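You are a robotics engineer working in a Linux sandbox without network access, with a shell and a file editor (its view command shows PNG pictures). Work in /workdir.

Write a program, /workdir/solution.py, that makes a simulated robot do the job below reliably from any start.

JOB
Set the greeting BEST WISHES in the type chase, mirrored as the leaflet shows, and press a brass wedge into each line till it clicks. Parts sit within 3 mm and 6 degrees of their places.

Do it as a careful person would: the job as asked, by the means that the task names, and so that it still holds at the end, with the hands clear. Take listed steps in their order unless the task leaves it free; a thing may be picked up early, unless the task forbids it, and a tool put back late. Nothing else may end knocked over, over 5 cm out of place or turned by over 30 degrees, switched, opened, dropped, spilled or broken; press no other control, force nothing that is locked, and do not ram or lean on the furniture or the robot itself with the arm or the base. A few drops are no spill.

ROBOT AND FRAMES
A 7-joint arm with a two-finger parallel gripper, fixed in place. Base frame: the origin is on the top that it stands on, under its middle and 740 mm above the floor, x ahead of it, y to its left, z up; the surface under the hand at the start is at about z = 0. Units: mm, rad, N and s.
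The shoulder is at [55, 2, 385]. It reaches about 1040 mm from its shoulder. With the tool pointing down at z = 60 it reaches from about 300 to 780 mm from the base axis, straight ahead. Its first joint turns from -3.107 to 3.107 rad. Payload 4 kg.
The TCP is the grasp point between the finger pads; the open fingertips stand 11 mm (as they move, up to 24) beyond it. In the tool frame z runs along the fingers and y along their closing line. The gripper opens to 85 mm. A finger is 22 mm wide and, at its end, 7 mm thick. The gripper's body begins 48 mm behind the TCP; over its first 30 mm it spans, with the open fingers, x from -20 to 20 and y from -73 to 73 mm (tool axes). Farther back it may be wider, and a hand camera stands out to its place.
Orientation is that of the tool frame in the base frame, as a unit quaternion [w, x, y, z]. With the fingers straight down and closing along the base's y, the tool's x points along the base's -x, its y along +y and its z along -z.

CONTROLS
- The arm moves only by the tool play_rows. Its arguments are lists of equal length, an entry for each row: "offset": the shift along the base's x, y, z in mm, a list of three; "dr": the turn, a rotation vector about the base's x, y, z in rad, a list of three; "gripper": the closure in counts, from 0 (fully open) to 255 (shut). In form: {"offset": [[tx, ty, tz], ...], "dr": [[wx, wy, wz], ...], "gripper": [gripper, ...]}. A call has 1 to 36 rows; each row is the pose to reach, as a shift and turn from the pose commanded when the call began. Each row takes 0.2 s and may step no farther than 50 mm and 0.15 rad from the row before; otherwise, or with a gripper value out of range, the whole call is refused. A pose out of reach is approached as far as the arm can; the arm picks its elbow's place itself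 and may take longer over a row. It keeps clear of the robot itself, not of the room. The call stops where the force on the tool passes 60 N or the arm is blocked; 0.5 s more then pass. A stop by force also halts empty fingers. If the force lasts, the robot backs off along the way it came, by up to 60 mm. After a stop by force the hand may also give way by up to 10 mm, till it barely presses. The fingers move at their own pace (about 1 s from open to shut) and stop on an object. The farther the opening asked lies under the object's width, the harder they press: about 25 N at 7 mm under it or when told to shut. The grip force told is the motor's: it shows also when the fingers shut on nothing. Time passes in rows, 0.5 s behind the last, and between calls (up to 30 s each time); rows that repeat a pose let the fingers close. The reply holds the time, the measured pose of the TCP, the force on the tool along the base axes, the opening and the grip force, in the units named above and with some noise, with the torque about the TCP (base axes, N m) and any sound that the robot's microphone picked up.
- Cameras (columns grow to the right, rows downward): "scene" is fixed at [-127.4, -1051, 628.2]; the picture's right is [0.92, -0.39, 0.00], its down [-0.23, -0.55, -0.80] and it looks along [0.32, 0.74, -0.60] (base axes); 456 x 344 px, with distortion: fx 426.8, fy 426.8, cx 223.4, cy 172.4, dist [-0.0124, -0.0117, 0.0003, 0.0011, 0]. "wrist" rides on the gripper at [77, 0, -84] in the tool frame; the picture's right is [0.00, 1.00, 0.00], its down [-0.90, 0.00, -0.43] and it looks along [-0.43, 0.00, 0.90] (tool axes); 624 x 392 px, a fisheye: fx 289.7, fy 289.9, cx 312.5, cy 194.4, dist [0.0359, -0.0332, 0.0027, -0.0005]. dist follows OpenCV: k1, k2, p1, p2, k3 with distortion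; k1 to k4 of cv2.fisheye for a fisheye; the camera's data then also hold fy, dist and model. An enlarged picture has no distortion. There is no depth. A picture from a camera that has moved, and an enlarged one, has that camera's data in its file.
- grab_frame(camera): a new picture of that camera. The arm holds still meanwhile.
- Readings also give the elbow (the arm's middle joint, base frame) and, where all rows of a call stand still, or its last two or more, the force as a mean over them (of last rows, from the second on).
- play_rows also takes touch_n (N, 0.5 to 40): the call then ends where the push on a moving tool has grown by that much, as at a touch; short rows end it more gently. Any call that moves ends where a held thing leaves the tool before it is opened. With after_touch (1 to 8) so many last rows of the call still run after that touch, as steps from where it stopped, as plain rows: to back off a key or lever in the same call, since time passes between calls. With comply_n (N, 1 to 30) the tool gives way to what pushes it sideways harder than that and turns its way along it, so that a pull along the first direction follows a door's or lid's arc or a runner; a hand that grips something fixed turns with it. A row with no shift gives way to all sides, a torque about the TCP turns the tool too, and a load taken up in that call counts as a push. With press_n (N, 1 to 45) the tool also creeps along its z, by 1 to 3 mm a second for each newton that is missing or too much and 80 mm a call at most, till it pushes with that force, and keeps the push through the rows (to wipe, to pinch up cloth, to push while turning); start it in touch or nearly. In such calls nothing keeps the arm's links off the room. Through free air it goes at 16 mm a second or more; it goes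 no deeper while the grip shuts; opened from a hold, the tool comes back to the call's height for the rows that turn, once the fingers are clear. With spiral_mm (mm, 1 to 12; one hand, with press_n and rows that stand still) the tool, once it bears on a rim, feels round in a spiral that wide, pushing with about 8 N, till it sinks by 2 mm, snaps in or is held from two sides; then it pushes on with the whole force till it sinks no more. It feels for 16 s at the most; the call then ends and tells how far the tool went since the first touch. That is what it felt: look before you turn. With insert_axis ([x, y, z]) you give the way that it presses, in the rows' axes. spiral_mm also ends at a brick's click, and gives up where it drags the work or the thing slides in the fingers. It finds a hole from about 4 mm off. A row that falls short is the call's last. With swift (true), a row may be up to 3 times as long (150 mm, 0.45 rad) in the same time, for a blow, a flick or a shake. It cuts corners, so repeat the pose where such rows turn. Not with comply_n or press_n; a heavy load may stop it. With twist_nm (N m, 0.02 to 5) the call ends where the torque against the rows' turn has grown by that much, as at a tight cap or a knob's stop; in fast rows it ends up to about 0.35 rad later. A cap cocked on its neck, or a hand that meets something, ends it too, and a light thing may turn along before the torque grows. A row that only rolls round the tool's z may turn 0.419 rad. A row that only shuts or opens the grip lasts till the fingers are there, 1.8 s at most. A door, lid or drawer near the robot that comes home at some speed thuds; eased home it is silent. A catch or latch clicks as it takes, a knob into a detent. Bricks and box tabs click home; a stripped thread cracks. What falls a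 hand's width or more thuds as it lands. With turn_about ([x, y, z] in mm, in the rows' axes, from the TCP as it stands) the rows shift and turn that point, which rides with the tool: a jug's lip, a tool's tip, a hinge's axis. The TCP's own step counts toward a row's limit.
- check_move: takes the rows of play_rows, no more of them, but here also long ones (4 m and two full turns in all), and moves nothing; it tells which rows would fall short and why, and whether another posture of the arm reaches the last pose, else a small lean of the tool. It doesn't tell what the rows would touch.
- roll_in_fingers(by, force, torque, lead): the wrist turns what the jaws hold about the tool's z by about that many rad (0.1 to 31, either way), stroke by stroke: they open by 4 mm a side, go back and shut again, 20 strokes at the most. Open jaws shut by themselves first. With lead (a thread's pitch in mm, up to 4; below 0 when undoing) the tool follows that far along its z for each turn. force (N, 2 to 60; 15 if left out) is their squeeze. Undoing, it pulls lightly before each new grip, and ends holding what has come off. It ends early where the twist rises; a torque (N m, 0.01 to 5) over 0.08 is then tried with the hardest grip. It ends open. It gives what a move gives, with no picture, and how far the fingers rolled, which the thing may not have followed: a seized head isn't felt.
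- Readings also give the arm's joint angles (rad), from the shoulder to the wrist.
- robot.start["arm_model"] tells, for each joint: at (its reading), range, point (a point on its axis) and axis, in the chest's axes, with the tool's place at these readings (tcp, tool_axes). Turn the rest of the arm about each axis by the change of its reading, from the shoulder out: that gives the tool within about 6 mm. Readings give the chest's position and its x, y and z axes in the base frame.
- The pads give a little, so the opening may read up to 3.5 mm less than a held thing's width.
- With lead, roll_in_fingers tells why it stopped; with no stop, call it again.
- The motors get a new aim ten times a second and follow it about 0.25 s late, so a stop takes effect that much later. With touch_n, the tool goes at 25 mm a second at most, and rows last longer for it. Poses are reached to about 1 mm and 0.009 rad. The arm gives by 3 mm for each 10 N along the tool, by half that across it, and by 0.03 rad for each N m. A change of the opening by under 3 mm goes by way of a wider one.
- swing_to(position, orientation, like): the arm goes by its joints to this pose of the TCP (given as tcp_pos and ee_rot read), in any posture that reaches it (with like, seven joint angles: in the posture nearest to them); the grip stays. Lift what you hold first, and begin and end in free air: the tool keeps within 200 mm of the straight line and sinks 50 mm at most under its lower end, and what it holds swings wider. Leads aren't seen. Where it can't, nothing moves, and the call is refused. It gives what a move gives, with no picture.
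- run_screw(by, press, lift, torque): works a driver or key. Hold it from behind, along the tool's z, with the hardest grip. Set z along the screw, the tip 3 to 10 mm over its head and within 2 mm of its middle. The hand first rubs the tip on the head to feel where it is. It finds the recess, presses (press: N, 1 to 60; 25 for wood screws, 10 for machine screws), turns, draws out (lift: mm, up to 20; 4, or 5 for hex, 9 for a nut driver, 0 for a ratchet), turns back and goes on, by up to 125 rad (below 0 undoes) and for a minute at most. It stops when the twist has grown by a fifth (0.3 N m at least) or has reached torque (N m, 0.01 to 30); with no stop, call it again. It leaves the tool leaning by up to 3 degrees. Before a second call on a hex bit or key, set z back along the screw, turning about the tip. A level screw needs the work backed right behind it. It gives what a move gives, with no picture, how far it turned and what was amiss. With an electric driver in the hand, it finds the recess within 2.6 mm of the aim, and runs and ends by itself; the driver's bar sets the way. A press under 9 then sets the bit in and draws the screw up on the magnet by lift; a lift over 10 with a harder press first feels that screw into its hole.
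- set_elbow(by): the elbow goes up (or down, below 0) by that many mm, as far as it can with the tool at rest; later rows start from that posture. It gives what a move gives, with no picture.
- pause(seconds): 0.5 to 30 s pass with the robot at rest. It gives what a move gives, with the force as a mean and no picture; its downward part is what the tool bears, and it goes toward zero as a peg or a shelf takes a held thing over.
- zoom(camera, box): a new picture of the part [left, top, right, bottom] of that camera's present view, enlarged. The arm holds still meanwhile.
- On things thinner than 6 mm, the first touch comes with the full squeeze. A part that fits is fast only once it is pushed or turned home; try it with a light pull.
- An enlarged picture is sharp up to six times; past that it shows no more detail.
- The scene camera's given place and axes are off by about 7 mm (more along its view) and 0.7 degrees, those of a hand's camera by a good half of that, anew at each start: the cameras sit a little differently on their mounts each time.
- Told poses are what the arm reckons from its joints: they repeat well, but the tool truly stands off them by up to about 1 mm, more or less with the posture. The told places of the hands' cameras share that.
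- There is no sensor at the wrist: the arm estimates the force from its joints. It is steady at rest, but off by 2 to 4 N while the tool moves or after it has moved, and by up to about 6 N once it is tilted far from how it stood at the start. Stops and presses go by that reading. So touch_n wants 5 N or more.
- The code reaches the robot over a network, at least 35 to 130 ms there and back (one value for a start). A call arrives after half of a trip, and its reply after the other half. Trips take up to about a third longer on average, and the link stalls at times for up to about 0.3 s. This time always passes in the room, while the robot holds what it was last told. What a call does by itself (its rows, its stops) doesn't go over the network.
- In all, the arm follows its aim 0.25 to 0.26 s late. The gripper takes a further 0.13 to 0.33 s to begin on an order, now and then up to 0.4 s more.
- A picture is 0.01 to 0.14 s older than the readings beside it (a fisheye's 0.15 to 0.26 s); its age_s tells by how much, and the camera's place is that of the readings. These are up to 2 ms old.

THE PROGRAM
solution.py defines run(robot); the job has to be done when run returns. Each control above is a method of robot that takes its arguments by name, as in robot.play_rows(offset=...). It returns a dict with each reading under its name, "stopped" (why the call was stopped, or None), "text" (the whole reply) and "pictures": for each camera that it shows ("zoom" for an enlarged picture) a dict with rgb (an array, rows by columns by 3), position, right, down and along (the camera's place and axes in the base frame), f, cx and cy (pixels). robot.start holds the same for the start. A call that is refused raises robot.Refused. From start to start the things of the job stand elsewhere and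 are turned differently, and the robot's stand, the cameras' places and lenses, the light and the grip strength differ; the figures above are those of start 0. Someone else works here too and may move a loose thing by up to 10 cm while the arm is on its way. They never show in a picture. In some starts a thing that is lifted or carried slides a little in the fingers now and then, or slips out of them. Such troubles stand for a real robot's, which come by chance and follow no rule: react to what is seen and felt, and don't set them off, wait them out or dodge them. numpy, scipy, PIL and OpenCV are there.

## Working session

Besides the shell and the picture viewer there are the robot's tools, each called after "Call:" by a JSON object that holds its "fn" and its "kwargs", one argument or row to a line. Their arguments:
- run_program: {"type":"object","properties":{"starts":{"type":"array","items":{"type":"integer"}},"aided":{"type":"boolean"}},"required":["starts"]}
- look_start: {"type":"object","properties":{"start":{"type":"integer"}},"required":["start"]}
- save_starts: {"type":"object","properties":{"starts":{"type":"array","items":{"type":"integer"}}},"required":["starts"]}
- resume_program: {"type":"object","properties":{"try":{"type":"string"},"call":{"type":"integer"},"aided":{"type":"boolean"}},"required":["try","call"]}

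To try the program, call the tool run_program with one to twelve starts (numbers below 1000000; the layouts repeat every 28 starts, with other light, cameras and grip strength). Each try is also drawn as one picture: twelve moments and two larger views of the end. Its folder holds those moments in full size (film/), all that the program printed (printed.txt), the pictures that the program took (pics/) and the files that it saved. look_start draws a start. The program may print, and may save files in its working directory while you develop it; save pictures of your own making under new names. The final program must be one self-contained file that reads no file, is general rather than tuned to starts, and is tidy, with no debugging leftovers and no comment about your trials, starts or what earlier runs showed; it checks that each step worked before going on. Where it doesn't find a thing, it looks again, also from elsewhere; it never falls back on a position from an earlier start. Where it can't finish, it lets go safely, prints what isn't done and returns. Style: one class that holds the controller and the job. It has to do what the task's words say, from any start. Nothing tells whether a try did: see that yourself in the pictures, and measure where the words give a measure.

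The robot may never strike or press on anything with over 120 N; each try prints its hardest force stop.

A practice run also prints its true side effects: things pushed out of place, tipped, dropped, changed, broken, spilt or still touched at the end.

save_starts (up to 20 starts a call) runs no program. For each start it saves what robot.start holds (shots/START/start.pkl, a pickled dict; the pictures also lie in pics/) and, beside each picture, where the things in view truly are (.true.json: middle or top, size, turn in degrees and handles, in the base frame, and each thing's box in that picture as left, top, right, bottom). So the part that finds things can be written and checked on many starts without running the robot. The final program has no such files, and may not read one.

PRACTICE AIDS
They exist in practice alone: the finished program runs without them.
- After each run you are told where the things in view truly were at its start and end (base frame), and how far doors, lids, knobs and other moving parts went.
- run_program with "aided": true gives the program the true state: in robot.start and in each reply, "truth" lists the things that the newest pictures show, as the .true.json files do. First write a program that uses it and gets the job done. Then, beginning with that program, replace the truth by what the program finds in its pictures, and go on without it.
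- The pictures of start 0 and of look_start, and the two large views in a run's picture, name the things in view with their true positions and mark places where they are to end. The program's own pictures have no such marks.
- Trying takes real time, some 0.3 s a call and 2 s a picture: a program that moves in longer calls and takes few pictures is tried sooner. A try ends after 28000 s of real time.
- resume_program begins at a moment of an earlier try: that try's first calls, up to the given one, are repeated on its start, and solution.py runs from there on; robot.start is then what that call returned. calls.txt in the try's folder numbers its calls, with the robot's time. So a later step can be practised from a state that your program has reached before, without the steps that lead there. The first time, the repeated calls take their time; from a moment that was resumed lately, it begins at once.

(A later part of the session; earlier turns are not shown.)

```bash
cd /workdir && wc -l src/*.py && cat src/a_head.py src/c_helpers.py
```

```text
   81 src/a_head.py
   40 src/b_glyphs.py
  215 src/c_helpers.py
  321 src/d_arm.py
  543 src/e_sight.py
  582 src/f_job.py
    2 src/y_run.py
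  124 src/z_dev.py
 1908 total
"""Sets BEST WISHES in the type chase and locks each line with a brass wedge.

Lengths are in mm and angles in rad; poses are 4 x 4 matrices in the base frame.
A part's frame lies in the middle of its foot, with x along the line and z up through its face.
The chase's frame is turned like a set part's: its lines begin at +x, the red arrows lie at -x.
The leaflet's frame lies in the middle of its foot edge, with y pointing back to the wall.
"""
import contextlib
import itertools
from types import SimpleNamespace as Record

import cv2
import numpy as np
from scipy.spatial.transform import Rotation

# The job, in the leaflet's order: where each line lies in the chase, and what goes into it.
LINES = ((22.4, ("flower", "B", "E", "S", "T", "flower", "wedge")),
         (-22.4, ("W", "I", "S", "H", "E", "S", "wedge")))

# The parts. A and R are spare letters.
WIDTHS = {"flower": 20, "B": 19, "E": 17.5, "S": 16, "T": 20.5, "W": 29, "I": 12, "H": 22.5,
          "R": 21.5, "A": 23.5, "wedge": 14}
SYMMETRIC = ("flower", "I", "wedge")
DEPTH, BODY, RELIEF = 24.0, 21.0, 2.0
TAPER_HEIGHT, TAPER_INSET = 5.5, 3.0
SHADED_RIM = 0.25  # of a held part: it is lost in the shade between the fingers

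# The chase and the trays.
CHASE_HALF = (84.2, 54.8)
CHASE_TOP, CHASE_FLOOR = 18.8, 10.0
LINE_END, LINE_HALF, CHAMFER = 64.2, 12.4, 0.9
ARROW = ((-78.8, -6.5), (-67.8, 0.0), (-78.8, 6.5))
PLATE = ((-30.0, -51.4), (30.0, -51.4), (30.0, -40.4), (-30.0, -40.4))
TRAY_FLOOR, TRAY_RIM = 4.0, 12.5
TRAY_RANGE, CLUTTER = 365.0, 30.0  # farther beside the leaflet, trays hold other people's things

# The leaflet's sheet, its lean, its darkest pictures and its grey ones. The wall is behind it,
# and the leaflets of other workplaces may stand beside it.
SHEET, LEAN = (420, 306), np.radians(30)
WALL, NEXT_LEAFLET = 185.0, 470.0
DARK_PICTURES = (((-197, 206), (-118, 191), (-107, 239), (-186, 252)),
                 ((-158, 31), (-58, 13), (-46, 73), (-144, 89)),
                 ((50, 13), (157, 13), (157, 82), (50, 82)))
GREY_PICTURES = ((-198, 281, 193, 302), (-100, 189, -20, 236), (12, 189, 105, 235),
                 (135, 189, 206, 232), (-203, 102, -120, 163), (-85, 102, 0, 163),
                 (35, 99, 103, 164))

# The robot's stand as boxes (low corner, high corner): foot, plate, column and post.
STAND = (((-106, -106, 0), (106, 106, 66)), ((-92, -122, 62), (122, 230, 102)),
         ((10, -50, 100), (110, 50, 440)), ((-90, 150, 100), (-20, 220, 1200)))

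# The hand behind the fingers as balls (x, y, z, radius) in the tool frame.
HAND_BALLS = ((0, 0, -72, 24), (0, 24, -80, 23), (0, -24, -80, 23), (0, 0, -120, 40),
              (0, 0, -155, 41), (0, 0, -195, 42), (0, 0, -235, 44), (0, 0, -275, 48),
              (0, 0, -310, 50), (-41, 0, -96, 20), (-41, 0, -112, 20), (81, 0, -99, 21),
              (54, 0, -114, 13), (61, 0, -153, 21), (61, 32, -153, 21), (61, -32, -153, 21))
FINGER_HALF, FINGER_BACK, FULL_OPENING = 11.0, 13.5, 85.0
DRAGGING_COST = 11.0  # a hold that is more awkward than this is worse than dragging the part
GRIP_HEIGHT = 12.0    # of the fingertips over the foot of a part that is to be set
CARRY_HEIGHT = 80.0   # of the TCP: a held part then clears the set type
HOVER = 50.0          # how far back from a hold the hand has its close look
RELEASE = 30.0        # the opening at which the fingers let go between the lines
SIGHT = np.array([-0.216, 0.0, 0.976])  # the camera's free line of sight past the fingers

# The map of the table: its low corner, its cell and its number of cells.
MAP_CORNER, MAP_CELL, MAP_SHAPE = np.array([-500.0, -1100.0]), 4.0, (420, 550)

# Weights for the logarithms of red, green and blue that are larger inside an outline than
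# outside it; ANY takes any contrast. Colours are balanced so that the table has TABLE_TONES.
WARM, INK, RED, GREEN = (1, 0, -1), (0, -1, 0.3), (1, -1, 0), (-0.5, 1, -0.5)
DARK, SLATE, ANY = (-0.4, -0.5, -0.1), (-0.4, -0.6, 1), (0, 0, 0)
TABLE_TONES = (0.0, 0.2, 0.0)

# The scores at which a fitted part is taken as likely and as sure.
LIKELY, SURE = 0.55, 0.68

# How far a part may be off a guess (shifts and turns) if it rests flat, and if it leans.
RESTING, LEANING = (2, 2, 0.15, 0.003, 0.003, 0.08), (3, 3, 3, 0.2, 0.2, 0.1)

# Turns that lay a standing part on each of its sides, the foot first.
SIDES = np.pi / 2 * np.array([(0, 0, 0), (1, 0, 0), (-1, 0, 0), (0, 1, 0), (0, -1, 0), (2, 0, 0)])

UP = np.array([0.0, 0.0, 1.0])


def frame(place=(0, 0, 0), turn=(0, 0, 0)):
    """The pose with this place and this rotation vector."""
    pose = np.eye(4)
    pose[:3, :3] = cv2.Rodrigues(np.array(turn, float))[0]
    pose[:3, 3] = place
    return pose


def moved(pose, shift, turn=(0, 0, 0)):
    """The pose shifted along the base axes and turned about its own origin."""
    result = frame(pose[:3, 3] + shift, turn)
    result[:3, :3] = result[:3, :3] @ pose[:3, :3]
    return result


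def difference(goal, pose):
    """The shift and the rotation vector that take the pose to the goal."""
    turn = Rotation.from_matrix(goal[:3, :3] @ pose[:3, :3].T).as_rotvec()
    return np.r_[goal[:3, 3] - pose[:3, 3], turn]


def upright(pose):
    """The pose put level on the table."""
    return frame(pose[:3, 3] * (1, 1, 0), heading(pose[:3, 0]) * UP)


def to_base(pose, points):
    return np.asarray(points, float) @ pose[:3, :3].T + pose[:3, 3]


def to_local(pose, points):
    return (np.asarray(points, float) - pose[:3, 3]) @ pose[:3, :3]


def tool_poses(states):
    """Poses for rows of x, y, z, yaw, tilt, roll; a tilt points the fingers to the camera's side."""
    states = np.atleast_2d(states)
    poses = np.tile(np.eye(4), (len(states), 1, 1))
    angles = states[:, 3:] * (1, -1, 1) + (0, 0, np.pi)
    poses[:, :3, :3] = Rotation.from_euler("ZYX", angles).as_matrix()
    poses[:, :3, 3] = states[:, :3]
    return poses


def tool_state(pose):
    yaw, pitch, roll = Rotation.from_matrix(pose[:3, :3]).as_euler("ZYX")
    return np.r_[pose[:3, 3], yaw, -pitch, wrap(roll - np.pi)]


def wrap(angle):
    return (angle + np.pi) % (2 * np.pi) - np.pi


def heading(vectors):
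    return np.arctan2(vectors[..., 1], vectors[..., 0])


def level(angles):
    """Level unit vectors with these headings."""
    return np.stack([np.cos(angles), np.sin(angles), np.zeros_like(angles)], -1)


def length(vectors):
    return np.sqrt((np.asarray(vectors) ** 2).sum(-1))


def unit(vectors):
    return vectors / np.maximum(length(vectors), 1e-9)[..., None]


def grid(*axes):
    """All combinations of the values, one in each row."""
    return np.array(list(itertools.product(*axes)), float)


def box_distance(points, low, high):
    """Signed distance of the points from a box along the axes."""
    over = np.maximum(np.subtract(low, points), np.subtract(points, high))
    return length(np.maximum(over, 0)) + np.minimum(over.max(-1), 0)


def fingertip(opening):
    """How far the fingertips stand beyond the TCP."""
    return np.sqrt(57.0 ** 2 - (opening / 2 - 5.6) ** 2) - 32.6


def section(kind):
    """A part's body cut along the line, as an anticlockwise polygon of x and z."""
    half = WIDTHS[kind] / 2
    if kind != "wedge":
        return rectangle(half, BODY / 2, BODY / 2)
    foot = half - TAPER_INSET
    return ((-foot, 0), (foot, 0), (half, TAPER_HEIGHT), (half, BODY), (-half, BODY),
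            (-half, TAPER_HEIGHT))


def corners(kind, relief=True):
    points = [(x, y, z) for x, z in section(kind) for y in (-DEPTH / 2, DEPTH / 2)]
    if relief and kind != "wedge":
        half = WIDTHS[kind] / 2 - 2
        points += [(x, y, BODY + RELIEF) for x, y in rectangle(half, DEPTH / 2 - 2.5)]
    return np.array(points, float)


def resting(kind, turn, place):
    """The pose of a part that is turned like this pose and rests with its middle over the place."""
    points = to_base(turn, corners(kind))
    over = np.r_[to_base(turn, (0, 0, BODY / 2))[:2], points[:, 2].min()]
    return moved(turn, place - over)


def middle(part):
    return to_base(part.pose, (0, 0, BODY / 2))


def sample(image, pixels):
    """The image's values at these (column, row) places."""
    pixels = np.asarray(pixels, np.float32)
    table = pixels.reshape(-1, pixels.shape[-2], 2)
    values = cv2.remap(image, table, None, cv2.INTER_LINEAR, borderMode=cv2.BORDER_REPLICATE)
    return values.reshape(pixels.shape[:-1] + image.shape[2:])


def disc(radius):
    size = 2 * int(round(radius)) + 1
    return cv2.getStructuringElement(cv2.MORPH_ELLIPSE, (size, size))


def grow(mask, radius):
    """The mask widened by so many cells, or narrowed if that is below 0."""
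    change = cv2.dilate if radius > 0 else cv2.erode
    return change(mask.astype(np.uint8), disc(abs(radius))).astype(bool)


def hull_mask(shape, pixels):
    mask = np.zeros(shape[:2], np.uint8)
    hull = cv2.convexHull(np.round(np.clip(pixels, -2e4, 2e4)).astype(np.int32))
    return cv2.fillConvexPoly(mask, hull, 1).astype(bool)


def edge(start, end, colour, spacing):
    """Rows of place, direction and colour weights along an edge that has its inside to the left."""
    start, end = np.array(start, float), np.array(end, float)
    count = max(2, int(length(end - start) / spacing))
    inset = min(0.3, 1.0 / length(end - start))
    places = start + np.linspace(inset, 1 - inset, count)[:, None] * (end - start)
    return np.hstack([places, np.tile(np.r_[unit(end - start), colour], (count, 1))])


def loop(polygon, height, colour, spacing):
    """The edges of a level polygon that runs anticlockwise."""
    points = [(x, y, height) for x, y in polygon]
    return np.vstack([edge(a, b, colour, spacing) for a, b in zip(points, points[1:] + points[:1])])


def rectangle(half_x, half_y, y=0.0):
    return (-half_x, y - half_y), (half_x, y - half_y), (half_x, y + half_y), (-half_x, y + half_y)


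def prism_edges(polygon, half_depth, eye, colour, spacing):
    """The outline and the inner edges that an eye sees of a polygon of x and z drawn out along y."""
    front = [(x, -half_depth, z) for x, z in polygon]
    back = [(x, half_depth, z) for x, z in polygon]
    faces = [front, back[::-1]]
    faces += [[front[i], front[i - 1], back[i - 1], back[i]] for i in range(len(front))]
    sides = []
    for face in faces:
        a, b, c = np.array(face[:3], float)
        if unit(np.cross(b - a, c - b)) @ unit(eye - a) > 0.02:
            sides += zip(face, face[1:] + face[:1])
    outline = [edge(a, b, colour, spacing) for a, b in sides if (b, a) not in sides]
    inner = [edge(a, b, ANY, spacing) for a, b in sides if (b, a) in sides and a < b]
    return np.vstack(outline), np.vstack(inner + [np.empty((0, 9))])


def relief_edges(ring, hole):
    """Edges, evenly spaced, round one ring of a raised face."""
    if (cv2.contourArea(ring.astype(np.float32), oriented=True) < 0) != hole:
        ring = ring[::-1]
    ring = np.insert(np.vstack([ring, ring[:1]]), 2, BODY + RELIEF, 1)
    legs = np.diff(ring, axis=0)
    starts = np.r_[0, np.cumsum(length(legs))]
    steps = np.arange(0.5, starts[-1], 1.0)
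    index = np.searchsorted(starts, steps) - 1
    directions = unit(legs[index])
    places = ring[index] + directions * (steps - starts[index])[:, None]
    return np.hstack([places, directions, np.tile(INK, (len(steps), 1))])


def solve(misses, guess, doubt, noise):
    """The change, near 0 within its doubt, that makes the misses small; far misses count little."""
    values = misses(guess)
    if not len(values):
        return guess
    slopes = np.stack([misses(guess + probe) - values for probe in np.diag(doubt) / 100], 1) * 100
    step = np.zeros(len(doubt))
    for _ in range(8):
        weighted = slopes.T * min(1, 20 * len(doubt) / len(values) / 2)
        weighted = weighted / (noise ** 2 + (values + slopes @ step) ** 2)
        step = -np.linalg.solve(weighted @ slopes + np.eye(len(doubt)),
                                weighted @ values + guess / doubt)
    return guess + step * doubt


def changed(pose, change, axes):
    """The pose shifted and turned by the six numbers of a change, given in a frame of axes."""
    return axes @ frame(change[:3], change[3:]) @ np.linalg.inv(axes) @ pose


def ramp(values, low, high):
    return np.clip((values - low) / (high - low), 0, 1)
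```

```bash
cd /workdir && cat src/d_arm.py
```

```text
class Typesetter:
    """The arm's controller, what it knows of the table, and the job."""

    def __init__(self, robot):
        self.robot = robot
        self.reading = robot.start
        self.grip = 0
        self.sounds = []

        model = robot.start["arm_model"]
        chest = np.array(robot.start["chest position"])
        self.joint_zero = np.array(model["at"])
        self.joint_range = np.array(model["range"])
        self.joint_axes = unit(np.array(model["axis"]))
        self.joint_points = np.array(model["point"]) + chest
        self.tool_zero = frame(model["tcp"] + chest)
        self.tool_zero[:3, :3] = Rotation.from_matrix(np.array(model["tool_axes"]).T).as_matrix()
        self.shoulder = np.r_[self.joint_points[0, :2], self.joint_points[1, 2]]
        chain = np.vstack([self.joint_points[1::2], self.tool_zero[:3, 3]])
        self.upper_arm, self.forearm, self.hand = length(np.diff(chain, axis=0))

        self.lens = robot.start["pictures"]["wrist"]
        self.mount = np.linalg.inv(self.tool()) @ self.camera_frame(self.lens)
        self.mount_error = np.zeros(6)
        self.aim_error = np.zeros(3)
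        self.balance = np.zeros(3, np.float32)
        self.polygons = {kind: [np.array([pair.split(",") for pair in ring.split()], float) / 10
                                for ring in text.split("|")] for kind, text in OUTLINES.items()}
        self.reliefs = {kind: np.vstack([relief_edges(ring, hole=index > 0)
                                         for index, ring in enumerate(rings)])
                        for kind, rings in self.polygons.items()}
        self.stencils = self.make_stencils()

        self.leaflet = None
        self.leaflet_margin = 35.0
        self.chase = None
        self.surveyed = False
        self.parts = []
        self.held = None
        self.dropped = set()
        self.fall = None
        self.failed_holds = []
        self.checked = set()
        self.setbacks = 0
        self.random = np.random.default_rng(0)
        cells = grid(range(MAP_SHAPE[0]), range(MAP_SHAPE[1]))
        self.cells = np.c_[MAP_CORNER + MAP_CELL * cells, np.zeros(len(cells))]
        self.plain = np.zeros(MAP_SHAPE, np.float32)
        self.raised = np.ones(MAP_SHAPE, bool)
        self.ground = np.full(MAP_SHAPE, TRAY_RIM)
        self.slots = []
        for y, kinds in LINES:
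            ends = LINE_END - np.cumsum([WIDTHS[kind] for kind in kinds])
            self.slots += [Record(number=len(self.slots) + index, kind=kind, x=end + WIDTHS[kind] / 2, y=y, first=index == 0,
                                  seat=None, clicked=False)
                           for index, (kind, end) in enumerate(zip(kinds, ends))]

    # ---- The arm's geometry

    def tool(self):
        w, x, y, z = self.reading["ee_rot"]
        return frame(self.reading["tcp_pos"], Rotation.from_quat([x, y, z, w]).as_rotvec())

    def opening(self):
        return self.reading["grip_width"]

    def forward(self, joints):
        """The tool's pose, the elbow's place and the Jacobian at these joint angles."""
        link, axes, points = np.eye(4), [], []
        for axis, point, angle in zip(self.joint_axes, self.joint_points, joints - self.joint_zero):
            axes.append(link[:3, :3] @ axis)
            points.append(to_base(link, point))
            link = link @ frame(point, axis * angle) @ frame(-point)
        pose = link @ self.tool_zero
        jacobian = np.hstack([np.cross(axes, pose[:3, 3] - points), axes]).T
        return pose, points[3], jacobian

    def follow(self, poses):
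        """The elbow's way as the arm follows the poses with least joint motion, if it can."""
        joints, elbows = np.array(self.reading["joint angles"]), []
        low = np.minimum(self.joint_range[:, 0] + 0.02, joints - 0.01)
        high = np.maximum(self.joint_range[:, 1] - 0.02, joints + 0.01)
        for goal in poses:
            for share in (0.34, 0.5, 1.0, 1.0):
                pose, elbow, jacobian = self.forward(joints)
                error = difference(goal, pose)
                joints = joints + share * np.linalg.pinv(jacobian) @ error
            if length(error[:3]) > 3 or np.any(joints < low) or np.any(joints > high):
                return None
            elbows.append(elbow)
        return np.array(elbows)

    def posture(self, poses, most_twist=2.95):
        """For each pose the elbow's highest place, and how awkward it is (inf: out of reach)."""
        wrists = poses[:, :3, 3] - self.hand * poses[:, :3, 2]
        reach = length(wrists - self.shoulder)
        out = unit(wrists - self.shoulder)
        along = (self.upper_arm ** 2 - self.forearm ** 2 + reach ** 2) / (2 * reach)
        rise = np.sqrt(np.maximum(self.upper_arm ** 2 - along ** 2, 0))
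        elbows = self.shoulder + out * along[:, None] + unit(UP - out * out[:, 2:]) * rise[:, None]
        bend = np.arccos(np.clip((unit(wrists - elbows) * poses[:, :3, 2]).sum(1), -1, 1))
        twist = abs(wrap(heading(poses[:, :3, 1]) + np.pi / 2 - heading(out)))
        strain = (np.maximum(reach - 700, 0) / 25 + np.maximum(300 - reach, 0) / 40
                  + 2 * np.maximum(0.35 - bend, 0) + 0.1 * twist + 3 * np.maximum(twist - 2.7, 0))
        within = (reach > 255) & (reach < self.upper_arm + self.forearm - 8) & (bend < 1.95)
        return elbows, np.where(within & (twist < most_twist), strain, np.inf)

    # ---- Room around the hand

    @staticmethod
    def hand_balls(opening):
        """Balls (x, y, z, radius) in the tool frame that fill the hand; points for the fingers."""
        tip, inner = fingertip(opening), opening / 2
        pad = grid(np.linspace(-FINGER_HALF, FINGER_HALF, 7), (inner, inner + 7),
                   tip - np.array([0, 5, 10, 17, 26, 36]), (0,))
        back = grid(np.linspace(-8, 8, 5), (inner + FINGER_BACK,), tip - np.array([6, 12, 20, 32]), (0,))
        links = [(0, inner + 17, tip - 50, 15), (0, inner / 2 + 36, tip / 2 - 60, 16),
                 (0, inner / 7 + 54, -inner / 2 - 63, 13)]
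        finger = np.vstack([pad, back, links])
        return np.vstack([finger, finger * (1, -1, 1, 1), HAND_BALLS])

    def leaflet_distance(self, points):
        local = to_local(self.leaflet, points)
        face = local[..., 2] * np.sin(LEAN) - local[..., 1] * np.cos(LEAN)
        section = np.maximum(face, local[..., 2] - SHEET[1] * np.cos(LEAN))
        beside = np.minimum(abs(local[..., 0]) - SHEET[0] / 2, NEXT_LEAFLET - abs(local[..., 0]))
        outside = np.hypot(np.maximum(section, 0), np.maximum(beside, 0))
        return outside + np.minimum(np.maximum(section, beside), 0)

    def room_distance(self, points):
        """Distance from the leaflet and the wall, less the doubt about where they are."""
        wall = WALL - to_local(self.leaflet, points)[..., 1]
        return np.minimum(self.leaflet_distance(points), wall) - self.leaflet_margin

    @staticmethod
    def stand_distance(points):
        return np.min([box_distance(points, low, high) for low, high in STAND], axis=0) - 3

    @staticmethod
    def cell(points):
        index = np.round((np.asarray(points)[..., :2] - MAP_CORNER) / MAP_CELL).astype(int)
        return tuple(np.clip(index[..., axis], 0, MAP_SHAPE[axis] - 1) for axis in (0, 1))

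    def set_parts(self):
        return [Record(kind=slot.kind, pose=self.chase @ slot.seat)
                for slot in self.slots if slot.seat is not None]

    def low_boxes(self, ignore=None):
        """Pose, low corner and high corner of the chase and of every part."""
        boxes = []
        if self.chase is not None:
            half = np.r_[CHASE_HALF, 0]
            boxes.append((self.chase, -half, half + CHASE_TOP * UP))
        for part in self.parts + self.set_parts():
            if part is not ignore:
                points = corners(part.kind) if part.kind else part.extent
                boxes.append((part.pose, points.min(0), points.max(0)))
        return boxes

    def gaps(self, points, radii, ignore=None):
        """For each ball the gap to the nearest thing, but for a part that is to be ignored."""
        gaps = np.minimum(self.room_distance(points), points[..., 2] - self.ground[self.cell(points)])
        inward = length(points[..., :2]) < 380
        gaps[inward] = np.minimum(gaps[inward], self.stand_distance(points[inward]))
        low = points[..., 2] - radii < 55
        if low.any():
            near, least = points[low], gaps[low]
            for pose, bottom, top in self.low_boxes(ignore):
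                if box_distance(pose[:3, 3], near.min(0), near.max(0)) < length(top - bottom) + 25:
                    least = np.minimum(least, box_distance(to_local(pose, near), bottom, top))
            gaps[low] = least
        return gaps - radii

    def clearance(self, poses, opening, ignore=None, load=None, elbows=None):
        """For each pose the least gap between the arm, with a load's corners, and other things."""
        balls = self.hand_balls(opening)
        if load is not None:
            balls = np.vstack([balls, np.c_[load, np.zeros(len(load))]])
        points = balls[:, :3] @ poses[:, :3, :3].transpose(0, 2, 1) + poses[:, None, :3, 3]
        elbows = self.posture(poses)[0] if elbows is None else elbows
        wrists = poses[:, :3, 3] - self.hand * poses[:, :3, 2]
        arm = wrists[:, None] + np.linspace(0, 1, 8)[:, None] * (elbows - wrists)[:, None]
        return np.minimum(self.gaps(points, balls[:, 3], ignore).min(1), self.room_distance(arm).min(1) - 52)

    def load(self):
        """The held part's corners in the tool frame."""
        return None if self.held is None else to_base(self.held.grip, corners(self.held.kind))

    # ---- Moving

    def note(self, reply):
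        self.reading = reply
        if reply.get("heard"):
            self.sounds.append(str(reply["heard"]))

    def play(self, poses, touch=None):
        """Goes through the poses, one a row. Tells whether nothing stopped the arm on the way."""
        poses, origin = list(poses), self.tool()
        options = {"touch_n": touch} if touch else {}
        while poses:
            rows = np.array([difference(pose, origin) for pose in poses[:36]])
            rows = rows[np.maximum.accumulate(length(rows[:, 3:])) < 2.6]
            self.note(self.robot.play_rows(offset=rows[:, :3].tolist(), dr=rows[:, 3:].tolist(),
                                           gripper=[self.grip] * len(rows), **options))
            if self.reading["stopped"] or "out of reach" in self.reading["text"]:
                return False
            origin, poses = poses[len(rows) - 1], poses[len(rows):]
        return True

    def straight(self, goal, step, start=None):
        """Poses on the straight way to the goal, from the tool unless another start is given."""
        start = self.tool() if start is None else start
        way = difference(goal, start)
        count = int(max(length(way[:3]) / step, length(way[3:]) / 0.1)) + 1
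        return [moved(start, *np.split(way * (row + 1) / count, 2)) for row in range(count)]

    def glide(self, goal, step=25.0, touch=None, rest=0):
        return self.play(self.straight(goal, step) + [goal] * rest, touch)

    def settle(self, goal):
        """Takes out what is left of the way to a goal that has nearly been reached."""
        for _ in range(3):
            error = difference(goal, self.tool())
            if length(error[:3]) < 0.35 and length(error[3:]) < 0.01:
                break
            self.play([goal])

    def set_opening(self, opening):
        counts = int(np.clip(round(3 * (FULL_OPENING - opening)), 0, 255))
        if counts != self.grip:
            self.grip = counts
            self.play([self.tool()])

    def routes(self, start, goal):
        """Lists of tool states from the start to the goal, the shortest first."""
        bearings = heading(np.array([start[:3], goal[:3]]) - self.shoulder)
        twist = self.reading["joint angles"][6]
        turn = wrap(goal[3] - start[3])
        found = []
        for winding in (turn, turn - np.copysign(2 * np.pi, turn)):
            end = np.r_[goal[:3], start[3] + winding, goal[4:]]
            overwound = abs(twist + winding - wrap(bearings[1] - bearings[0])) > 3.3
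            for height in (CARRY_HEIGHT, 140, 220, 340):
                first, last = start.copy(), end.copy()
                first[2], last[2] = max(start[2], height), max(end[2], height)
                stops = [[]]
                for radius, share, part, tilt in grid((340, 430, 540), (0, 0.5, 1), (0, 0.5, 1), (0, 1)):
                    stop = first + part * (last - first)
                    bearing = bearings[0] + share * wrap(bearings[1] - bearings[0])
                    stop[:2] = (self.shoulder + radius * level(bearing))[:2]
                    stop[4] *= tilt
                    stops.append([stop])
                for stop in stops:
                    states = np.array([start, first, *stop, last, end])
                    legs = np.diff(states, axis=0)
                    rows = np.maximum(length(legs[:, :3]) / 45, length(legs[:, 3:]) / 0.14).sum()
                    found.append((rows + 2 * len(stop) + 60 * overwound, states))
        return [states for _, states in sorted(found, key=lambda entry: entry[0])]

    def plan(self, goal):
        """Poses, one a row, of a clear way to the goal that the joints can follow."""
        start, load, opening = self.tool(), self.load(), self.opening()
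        ends = self.clearance(np.array([start, goal]), opening, load=load)
        margin = min(4.0, ends.min() - 1)
        step, tried = (45.0 if load is None else 32.0), 0
        for states in self.routes(tool_state(start), tool_state(goal)):
            rows = []
            for begin, end in zip(states, states[1:]):
                size = max(length((end - begin)[:3]) / step, length((end - begin)[3:]) / 0.14)
                if size > 0.02:
                    rows += list(np.linspace(begin, end, int(size) + 2)[1:]) + [end]
            poses = tool_poses(rows + [states[-1]])
            if np.isinf(self.posture(poses[2:], np.inf)[1]).any():
                continue
            between = tool_poses((np.array([states[0]] + rows) + (rows + [states[-1]])) / 2)
            if self.clearance(np.vstack([poses, between]), opening, load=load).min() < margin:
                continue
            elbows = self.follow(poses)
            if elbows is not None and self.clearance(poses, opening, None, load, elbows).min() >= margin:
                return poses
            tried += 1
            if tried > 25:
                break
        return None

    def raise_elbow(self):
        """The elbow drifts sideways as the tool turns; this brings it back up."""
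        highest = self.posture(self.tool()[None])[0][0]
        if length(highest - self.reading["elbow"]) > 110 and highest[2] > self.reading["elbow"][2] + 8:
            self.note(self.robot.set_elbow(by=300))

    def unwind(self):
        """Goes to the open space over the table and takes the plainest posture there."""
        bearing = heading(to_base(self.leaflet, (0, -330, 0)) - self.shoulder)
        state = np.r_[(self.shoulder + 420 * level(bearing))[:2], 380, bearing, 0, 0]
        poses = self.plan(tool_poses(np.r_[state[:3], tool_state(self.tool())[3], 0, 0])[0])
        if poses is None or not self.play(poses):
            return
        x, y, z, w = Rotation.from_matrix(tool_poses(state)[0, :3, :3]).as_quat().tolist()
        try:
            self.note(self.robot.swing_to(position=state[:3].tolist(), orientation=[w, x, y, z],
                                          like=[float(bearing), 0.3, 0, 1.6, 0, 1.2, 0]))
        except self.robot.Refused:
            pass

    def travel(self, *goals):
        """Goes to the first of the goals to which there is a clear way, and tells which it was."""
        self.raise_elbow()
        for again in (False, True):
            if again and goals:
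                self.unwind()
            for index, goal in enumerate(goals):
                poses = self.plan(goal)
                if poses is not None:
                    arrived = self.play(poses)
                    self.check_hold()
                    if not arrived:
                        raise RuntimeError("the arm stopped on its way")
                    return index
        raise RuntimeError("there is no clear way")
```

```bash
cd /workdir && sed -n 1,400p src/f_job.py
```

```text
    # ---- Looking around

    def look(self, target, distance, radius, yaw=None):
        """Takes the camera to a steep and free view of the target, and gives the picture."""
        states = grid((0,), (0,), (0,), np.radians(np.arange(0, 360, 15)),
                      np.radians((-20, -10, 0, 12, 25, 40, 55)), (0,))
        poses = tool_poses(states)
        rays = poses[:, :3, :3] @ SIGHT
        poses[:, :3, 3] = target - distance * rays - poses[:, :3, :3] @ self.mount[:3, 3]
        sight = target - rays[:, None] * np.linspace(30, distance, 16)[:, None]
        blocked = np.minimum(self.leaflet_distance(sight), self.stand_distance(sight)) < 15
        wish, weight = (tool_state(self.tool())[3], 0.3) if yaw is None else (yaw, 3.0)
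        costs = (self.posture(poses)[1] + 8 * (1 + rays[:, 2]) + 8 * blocked.mean(1)
                 + weight * abs(wrap(states[:, 3] - wish)))
        costs[self.clearance(poses, FULL_OPENING, load=self.load()) < 15] = np.inf
        order = [index for index in np.argsort(costs)[:12] if np.isfinite(costs[index])]
        self.travel(*poses[order])
        if not self.held:
            self.set_opening(FULL_OPENING)
        return self.zoom(target, radius)

    def scan(self, target, distance=430, radius=240, yaw=None):
        """Looks at a stretch of the table, and enlarges what is new there or gone from it."""
        view = self.look(target, distance, radius, yaw)
        self.see_chase(view)
        self.chart(view)
        hidden = self.hidden(view, self.solids(view))
        spots = self.spots(view, hidden)
        known = [middle(part) for part in self.parts if part.kind and part.score > SURE]
        places = [spot for spot in spots if not any(length(spot - place) < 14 for place in known)]
        places += [place for place in map(middle, self.parts)
                   if not sample(hidden.view(np.uint8), self.project(view, [place]))[0]
                   and not any(length(spot - place) < 14 for spot in spots)]
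        while places:
            toward = np.mean([way for way in places - places[0] if length(way) < 80], axis=0)
            centre = places[0] + unit(toward) * min(length(toward), 38)
            self.observe(self.zoom(centre, 72))
            places = [place for place in places if length(place - centre) > 45]

    def table_spots(self, along=(-310, 30, 370), out=(-40, -370)):
        """Places that are spread over the table before the leaflet, in a winding order."""
        places = [(x, y, 0) for row, y in enumerate(out) for x in along[::1 - 2 * (row % 2)]]
        return to_base(self.leaflet, places)

    def find_leaflet(self):
        """The leaflet, seen by the fixed camera, marks the workplace and the wall behind it."""
        start = self.tool()
        self.glide(moved(start, max(0, 390 - start[2, 3]) * UP), step=40)
        view = self.view_of(self.robot.grab_frame(camera="scene")["pictures"]["scene"])
        likeness, pose = self.spot_leaflet(view, np.radians(np.arange(0, 360, 3)),
                                           np.arange(200, 900, 12))
        if likeness < 0.55:
            turn = -0.5 * np.sign(self.reading["joint angles"][0]) * UP
            self.glide(frame(self.shoulder, turn) @ frame(-self.shoulder) @ self.tool(), step=40)
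            raise RuntimeError("the leaflet is not in view")
        self.leaflet = pose

    def measure_chase(self):
        """Finds the chase before the leaflet, and measures it and the camera from four sides."""
        spread = 8 + 25 * min(self.setbacks, 8)
        spot = to_base(self.leaflet, (30, -240, 0)) + self.random.normal(0, spread, 3) * (1, 1, 0)
        view = self.look(spot, 430, 260)
        self.set_balance(view)
        centre = to_base(self.spot_chase(view)[1], CHASE_TOP * UP)
        bearing = heading(centre - self.shoulder)
        turns = np.array([-1.9, -0.6, 0.6, 1.9]) * np.copysign(1, -self.reading["joint angles"][6])
        if not self.calibrate([self.look(centre, distance, 125, bearing + turn)
                               for turn, distance in zip(turns, (210, 300, 210, 300))]):
            raise RuntimeError("the chase is not found")

    def survey(self):
        """Measures the leaflet and lists the parts on the table."""
        for shift in (0, -90, 90):
            if self.leaflet_margin > 10:
                with contextlib.suppress(RuntimeError):
                    facing = heading(self.leaflet[:3, 1])
                    self.fit_leaflet(self.look(self.on_sheet((shift, 120)), 480, 270, facing))
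        for spot in self.table_spots():
            with contextlib.suppress(RuntimeError):
                self.scan(spot)
        self.surveyed = True

    def find_chase(self):
        """Looks for the chase around its last place, from higher up."""
        for distance, radius in ((330, 200), (450, 280)):
            if self.see_chase(self.look(self.chase[:3, 3], distance, radius,
                                        self.random.uniform(-np.pi, np.pi) if distance > 400 else None)):
                return
        raise RuntimeError("the chase is not where it was")

    def search(self, kind):
        """Looks at whatever is in doubt, then over the whole table, until such a part is known."""
        needed = [slot.kind for slot in self.slots if slot.seat is None] + ["A", "R"]
        known = [part.kind for part in self.parts]
        doubtful = [part for part in self.parts if known.count(part.kind) > needed.count(part.kind)]
        doubtful = [middle(part) for part in sorted(doubtful, key=lambda part: part.score)
                    if length(middle(part) - self.chase[:3, 3]) < 700]
        doubtful.sort(key=lambda place: length(place - self.tool()[:3, 3]))
        looks = [(place, 230, 70, None) for place in doubtful[:6]]
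        looks += [(spot, 370, 210, None) for spot in self.table_spots((-410, -140, 140, 410), (-470, -220, 30))]
        looks += [(place, 230, 70, self.random.uniform(-np.pi, np.pi)) for place in doubtful]
        for place, *how in looks:
            with contextlib.suppress(RuntimeError):
                self.scan(place + self.random.normal(0, 8, 3) * (1, 1, 0), *how)
            if any(part.kind == kind for part in self.parts):
                return
        self.setbacks += 10
        raise RuntimeError(f"no {kind} is found")

    # ---- Picking up

    def setting_holds(self, part, slot):
        """Holds from which a standing part goes straight into the slot, the fingers to the free side."""
        holds = []
        if part.kind != slot.kind or part.pose[2, 2] < 0.99:
            return holds
        shift = -max(0.0, FINGER_HALF + 2.3 - WIDTHS[part.kind] / 2)
        flips = (0, np.pi) if part.kind in SYMMETRIC else (0,)
        for flip, yaw, rise in grid(flips, (0, np.pi), (0, 2)):
            hand = tool_poses([shift, 0, GRIP_HEIGHT + rise + fingertip(DEPTH), yaw, 0, 0])[0]
            hold = Record(pose=part.pose @ frame(turn=flip * UP) @ hand @ frame(self.aim_error),
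                          grip=np.linalg.inv(hand), width=DEPTH, spread=DEPTH)
            hold.cost = rise / 3 + self.posture(self.over_slot(slot, hold.grip))[1].max()
            holds.append(hold)
        return holds

    @staticmethod
    def landings(grip):
        """The sides on which a part that is held like this can be put down, the foot first."""
        ups = np.array([grip[:3, :3] @ frame(turn=side)[2, :3] for side in SIDES])
        tilts = np.degrees(np.arctan2(ups[:, 0], -ups[:, 2]))
        return np.flatnonzero((abs(ups[:, 1]) < 0.25) & (tilts > -47) & (tilts < 66))

    def carrying_holds(self, part, skews, rolls):
        """Holds of any tilt that serve to take a part to a better place or to stand it up.

        The hand may be askew or lean sideways; the closing fingers then turn the part square.
        """
        holds = []
        for axis, sign, tilt in itertools.product((0, 1), (1, -1), np.radians(np.arange(-40, 61, 10))):
            across, width = sign * part.pose[:3, axis], (WIDTHS[part.kind], DEPTH)[axis]
            down = unit(across * across[2] - UP)
            axes = frame(middle(part))
            axes[:3, :3] = np.array([np.cross(across, down), across, down]).T
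            hand = axes @ frame(turn=(0, tilt, 0))
            sides = self.landings(np.linalg.inv(hand) @ part.pose)
            if abs(across[2]) > 0.6 or not len(sides):
                continue
            cost = 4 + max(tilt, -2 * tilt) + 3 * abs(across[2]) + 20 * (sides[0] > 0) + 20 * (sides[0] > 4)
            turns = [(skew, roll, changed(np.eye(4), (0, 0, 0, 0, 0, skew), axes)
                      @ changed(np.eye(4), (0, 0, 0, roll, 0, 0), axes))
                     for skew, roll in np.radians(grid(skews, rolls))]
            for rise, depth in ((4, 9), (3, 5), (7, 8), (7, 4)):
                hand[:3, 3] = middle(part) + rise * UP + (depth - fingertip(width)) * hand[:3, 2]
                grip = np.linalg.inv(hand) @ part.pose
                holds += [Record(pose=turn @ hand, grip=grip, width=width,
                                 spread=width + 20 * abs(skew) + 12 * abs(roll),
                                 cost=cost + 5 * abs(skew) + 9 * abs(roll) + (rise - depth + 5) / 6)
                          for skew, roll, turn in turns]
        return holds

    def best_hold(self, part, holds):
        """The best of the holds that the arm reaches and that leave room for the hand, if any."""
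        if not holds:
            return None
        poses = np.array([hold.pose for hold in holds])
        costs = np.array([hold.cost for hold in holds])
        costs += np.maximum(self.posture(poses)[1], self.posture(poses @ frame(-HOVER * UP))[1])
        costs += 0.15 * abs(wrap(heading(poses[:, :3, 1]) - heading(self.tool()[:3, 1])))
        for failed in self.failed_holds:
            apart = (poses - failed)[:, :3] * (30, 30, 30, 1)
            costs += 3 * (length(apart.reshape(len(poses), -1)) < 9)
        best = Record(cost=np.inf)
        for index in np.argsort(costs):
            if costs[index] >= best.cost:
                break
            hold = holds[index]
            room = self.clearance(hold.pose[None], hold.width, part)[0] + 0.5
            for play in (16, 10, 6) if room > 1 else ():
                way = np.array([hold.pose @ frame(-back * UP) for back in (0, 8, 18, 32, HOVER)])
                gap = min(room, self.clearance(way, hold.spread + play, part).min())
                cost = costs[index] + (16 - play) / 12 + max(0, 4 - gap) / 2
                if gap > 1 and cost < best.cost:
                    best = Record(pose=hold.pose, grip=hold.grip.copy(), width=hold.width, cost=cost,
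                                  opening=hold.spread + play, hover=way[-1], part=part, pull=None)
        return best if np.isfinite(best.cost) else None

    def pulls(self, part):
        """Free ways along the table on which a part gets out of a tight corner, the best first."""
        choices = grid(np.radians(np.arange(0, 360, 15)), (40, 60, 80, 100, 125))
        pulls = level(choices[:, 0]) * choices[:, 1:]
        ends = middle(part) + pulls
        costs = length(ends - self.shoulder) / 60 - np.minimum(self.room_distance(ends), 100) / 15
        body = to_base(part.pose, corners(part.kind)) + 3 * UP
        body += 6 * unit((body - middle(part)) * (1, 1, 0))
        gaps = [self.gaps(body + np.linspace(0.2, 1, 12)[:, None, None] * pull, 0, part).min() for pull in pulls]
        return pulls[[index for index in np.argsort(costs) if gaps[index] > 0]]

    def dragging_hold(self, part):
        """A way to slide the part elsewhere with the shut fingers on its top, if there is one."""
        angles = np.radians(grid(range(0, 360, 10), range(-20, 61, 10), range(-48, 49, 12)))
        poses = tool_poses(np.c_[np.zeros((len(angles), 3)), angles])
        tips = grid((-FINGER_HALF, FINGER_HALF), (-7, 7), (fingertip(0),)) @ poses[:, :3, :3].transpose(0, 2, 1)
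        weights = np.exp(-tips[..., 2:] / 1.5)
        lowest = np.c_[((tips * weights).sum(1) / weights.sum(1))[:, :2], tips[..., 2].min(1)]
        top = np.r_[middle(part)[:2], to_base(part.pose, corners(part.kind))[:, 2].max()]
        back = frame(-HOVER * UP)
        for pull in self.pulls(part)[:12]:
            poses[:, :3, 3] = top - 3 * unit(pull) - lowest
            ends = poses + np.outer(np.r_[pull, 0], (0, 0, 0, 1))
            costs = np.max([self.posture(way)[1] for way in (poses, ends, poses @ back)], 0)
            costs += length(angles[:, 1:])
            within = np.flatnonzero(np.isfinite(costs))
            if not len(within):
                continue
            gaps = np.min([self.clearance(way[within], 0, part) for way in
                           (poses, (poses + ends) / 2, ends, poses @ back, ends @ back)], 0)
            if gaps.max() > 0:
                best = within[np.argmin(costs[within] + np.where(gaps > 0, np.maximum(10 - gaps, 0) / 3, np.inf))]
                return Record(pose=poses[best], cost=DRAGGING_COST, opening=0, part=part, pull=pull,
                              hover=poses[best] @ back)
        return None

    def choose_hold(self, part, slot):
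        """A hold on the part, as plain as the room around it allows; None if there is none."""
        hold = self.best_hold(part, self.setting_holds(part, slot))
        if hold is None or hold.cost > 4:
            hold = self.best_hold(part, self.setting_holds(part, slot)
                                  + self.carrying_holds(part, (0, -10, 10, -20, 20), (0,)))
        if hold is None or hold.cost > 9:
            hold = self.best_hold(part, self.setting_holds(part, slot) + self.carrying_holds(
                part, np.arange(-32, 33, 8), np.arange(-24, 25, 8)))
        if hold is None or DRAGGING_COST < hold.cost < 20:
            hold = self.dragging_hold(part) or hold
        return hold

    def choose_part(self, slot):
        """A hold on what has to be picked up next."""
        wanted = [part for part in self.parts if part.kind and len(self.floors(middle(part))) > 1]
        if not wanted and not any(part.kind == slot.kind for part in self.parts):
            self.search(slot.kind)
        wanted = wanted or [part for part in self.parts if part.kind == slot.kind]
        in_the_way = [part for part in self.parts if part.kind not in (None, "A", "R")
                      and any(0 < length(middle(part) - middle(other)) < 90 for other in wanted)]
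        for parts in (wanted, in_the_way):
            holds = [hold for hold in (self.choose_hold(part, slot) for part in parts) if hold]
            if holds:
                return min(holds, key=lambda hold: hold.cost
                           + length(middle(hold.part) - self.tool()[:3, 3]) / 400)
        self.scan(middle(wanted[0]), 330, 150, self.random.uniform(-np.pi, np.pi))
        raise RuntimeError(f"the hand finds no room at the {wanted[0].kind}")

    def fetch(self, slot):
        """Goes to the part, has a close look at it and picks it up."""
        hold = self.choose_part(slot)
        for _ in range(4):
            kind, place = hold.part.kind, middle(hold.part)
            self.failed_holds.append(hold.pose)
            self.set_opening(hold.opening)
            self.travel(hold.hover)
            known = list(self.parts)
            self.observe(self.zoom(place, 55))
            fresh = [part for part in self.parts if part.kind == kind
                     and length(middle(part) - place) < 25 and not any(part is old for old in known)]
            if not fresh:
                self.scan(place, 330, 170)
                raise RuntimeError(f"the {kind} is not where it was")
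            self.failed_holds.pop()
            hold = self.choose_hold(fresh[0], slot)
            if hold is None:
                raise RuntimeError(f"the hand finds no room at the {kind}")
            offset = difference(hold.hover, self.tool())
            if length(offset[:3]) < 20 and length(offset[3:]) < 0.25:
                break
        else:
            self.set_opening(hold.opening)
            self.travel(hold.hover)
        self.set_opening(hold.opening)
        self.glide(hold.hover, rest=1)
        if hold.pull is None:
            self.pick_up(hold)
        else:
            self.drag(hold)

    def give_up(self, hold):
        self.set_opening(hold.opening)
        self.glide(hold.hover)
        self.failed_holds.append(hold.pose)
        self.dropped.add(hold.part.kind)
        raise RuntimeError(f"the fingers did not get hold of the {hold.part.kind}")

    def drag(self, hold):
        self.glide(moved(hold.pose, 6 * UP), touch=12, rest=1)
        self.glide(moved(hold.pose, -2 * UP), step=1.5, touch=8, rest=1)
        self.glide(moved(self.tool(), hold.pull - 1.5 * UP), step=5, touch=25, rest=1)
        self.play([moved(self.tool(), 8 * UP), *self.straight(self.tool() @ frame(-HOVER * UP), 25)])
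        self.rise()
        self.dropped.add(hold.part.kind)
        self.failed_holds.append(hold.pose)
        self.fall = middle(hold.part) + hold.pull / 2

    def pick_up(self, hold):
        if not self.glide(hold.pose, touch=12, rest=1):
            self.give_up(hold)
        self.set_opening(hold.width - 8)
        if not -3.5 < self.opening() - hold.width < 2:
            self.give_up(hold)
        self.parts = [part for part in self.parts if part is not hold.part]
        self.held = Record(kind=hold.part.kind, width=self.opening(), grip=hold.grip, trusted=True,
                           aim=hold.grip)
        self.rise()
        self.check_hold()

    def rise(self):
        """Takes the hand up to the carrying height: straight up if there is room, else backwards."""
        start = self.tool()
        lowest = start[2, 3] - 35 if self.held is None else to_base(start, self.load())[:, 2].min()
        height = CARRY_HEIGHT - 35 - lowest
        if height > 1:
            back = -start[:3, 2]
            ways = [[moved(start, lift * UP), moved(start, height * UP + away * (back - back[2] * UP))]
                    for lift, away in ((12, 0), (5, HOVER), (2, 2 * HOVER))]
            rooms = [self.clearance(np.array(way[1:]), self.opening(), load=self.load())[0]
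                     if np.isfinite(self.posture(np.array(way))[1]).all() else -np.inf for way in ways]
            first, last = ways[np.argmax(np.minimum(rooms, 8))]
            self.play([first if height > 12 else last, *self.straight(last, 20, first)])

    def check_hold(self):
        """Notices a part that has slipped out of the fingers."""
        if self.held and self.opening() < self.held.width - 3:
            self.dropped.add(self.held.kind)
            self.fall = to_base(self.tool() @ self.held.grip, (0, 0, 0)) * (1, 1, 0)
            kind, self.held = self.held.kind, None
            raise RuntimeError(f"the {kind} slipped out of the fingers")

    # ---- Putting down

    def let_go(self, opening):
        kind, pose = self.held.kind, self.tool() @ self.held.grip
        self.held = None
        self.set_opening(opening)
        return Record(kind=kind, pose=pose, score=LIKELY)

    def free_spots(self):
        """Places on the bare table or in a tray that are handy and well away from everything."""
        table = grow((self.plain > 0) | (self.ground == 0), -5) & grow(self.ground == 0, -9)
        spots = self.cells.reshape(MAP_SHAPE + (3,)) + self.ground[..., None] * UP
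        spots = spots[::5, ::5][(table | grow(self.ground == TRAY_FLOOR, -7))[::5, ::5]]
        room = np.min([box_distance(to_local(pose, spots + 10 * UP), low, high)
                       for pose, low, high in self.low_boxes()] + [self.room_distance(spots) - 40], 0)
        radius = length((spots - self.shoulder)[:, :2])
        costs = (length(spots - self.tool()[:3, 3]) / 300 + length(spots - self.chase[:3, 3]) / 600
                 + np.maximum(60 - room, 0) / 10 + np.maximum(abs(radius - 470) - 130, 0) / 20)
        return spots[[index for index in np.argsort(costs)[:150] if room[index] > 30]]

    def choose_landing(self, spots):
        """Poses for the held part at the first of the spots that suits the arm, standing if it can."""
        grip, back = np.linalg.inv(self.held.grip), frame(-HOVER * UP)
        for side, spot in itertools.product(self.landings(self.held.grip), spots):
            places = np.array([resting(self.held.kind, frame(turn=yaw * UP) @ frame(turn=SIDES[side]), spot)
                               for yaw in np.radians(np.arange(0, 360, 15))])
            poses = places @ grip
            costs = self.posture(poses)[1] + self.posture(poses @ back)[1]
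            costs += 0.3 * abs(wrap(heading(poses[:, :3, 1]) - heading(self.tool()[:3, 1])))
            lifted = poses + np.outer((0, 0, 6, 0), (0, 0, 0, 1))
            room = np.minimum(self.clearance(lifted, self.held.width + 16),
                              self.clearance(poses @ back, self.held.width + 16))
            order = [index for index in np.argsort(costs) if costs[index] < 2.5 and room[index] > 4]
            if order:
                return places[order[:4]]
        raise RuntimeError("there is no free place for the held part")

    def put_down(self):
        """Puts the held part on a free spot, from where it can be gripped anew."""
        self.see_hold()
        places = self.choose_landing(self.free_spots())
        lift = (CARRY_HEIGHT - 33) * UP
        index = self.travel(*[moved(place @ np.linalg.inv(self.held.grip), lift) for place in places])
        place = places[index]
        self.observe(self.zoom(place[:3, 3], 70))
        if any(length(middle(part) - place[:3, 3]) < 42 for part in self.parts):
            raise RuntimeError("the free spot is taken")
        self.see_hold()
        goal = place @ np.linalg.inv(self.held.grip)
        self.glide(moved(goal, 25 * UP))
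        self.glide(moved(goal, -0.5 * UP), touch=8, rest=1)
        self.check_hold()
        part = self.let_go(self.held.width + 16)
        self.glide(self.tool() @ frame(-HOVER * UP))
        self.parts.append(part)

    # ---- Setting

    def seat_for(self, slot):
        """Where the part belongs, in the chase's frame; a wedge goes to the middle of the gap."""
        x = slot.x
        before = self.slots[slot.number - 1]
        if slot.kind == "wedge":
            end = before.x if before.seat is None else before.seat[0, 3]
```

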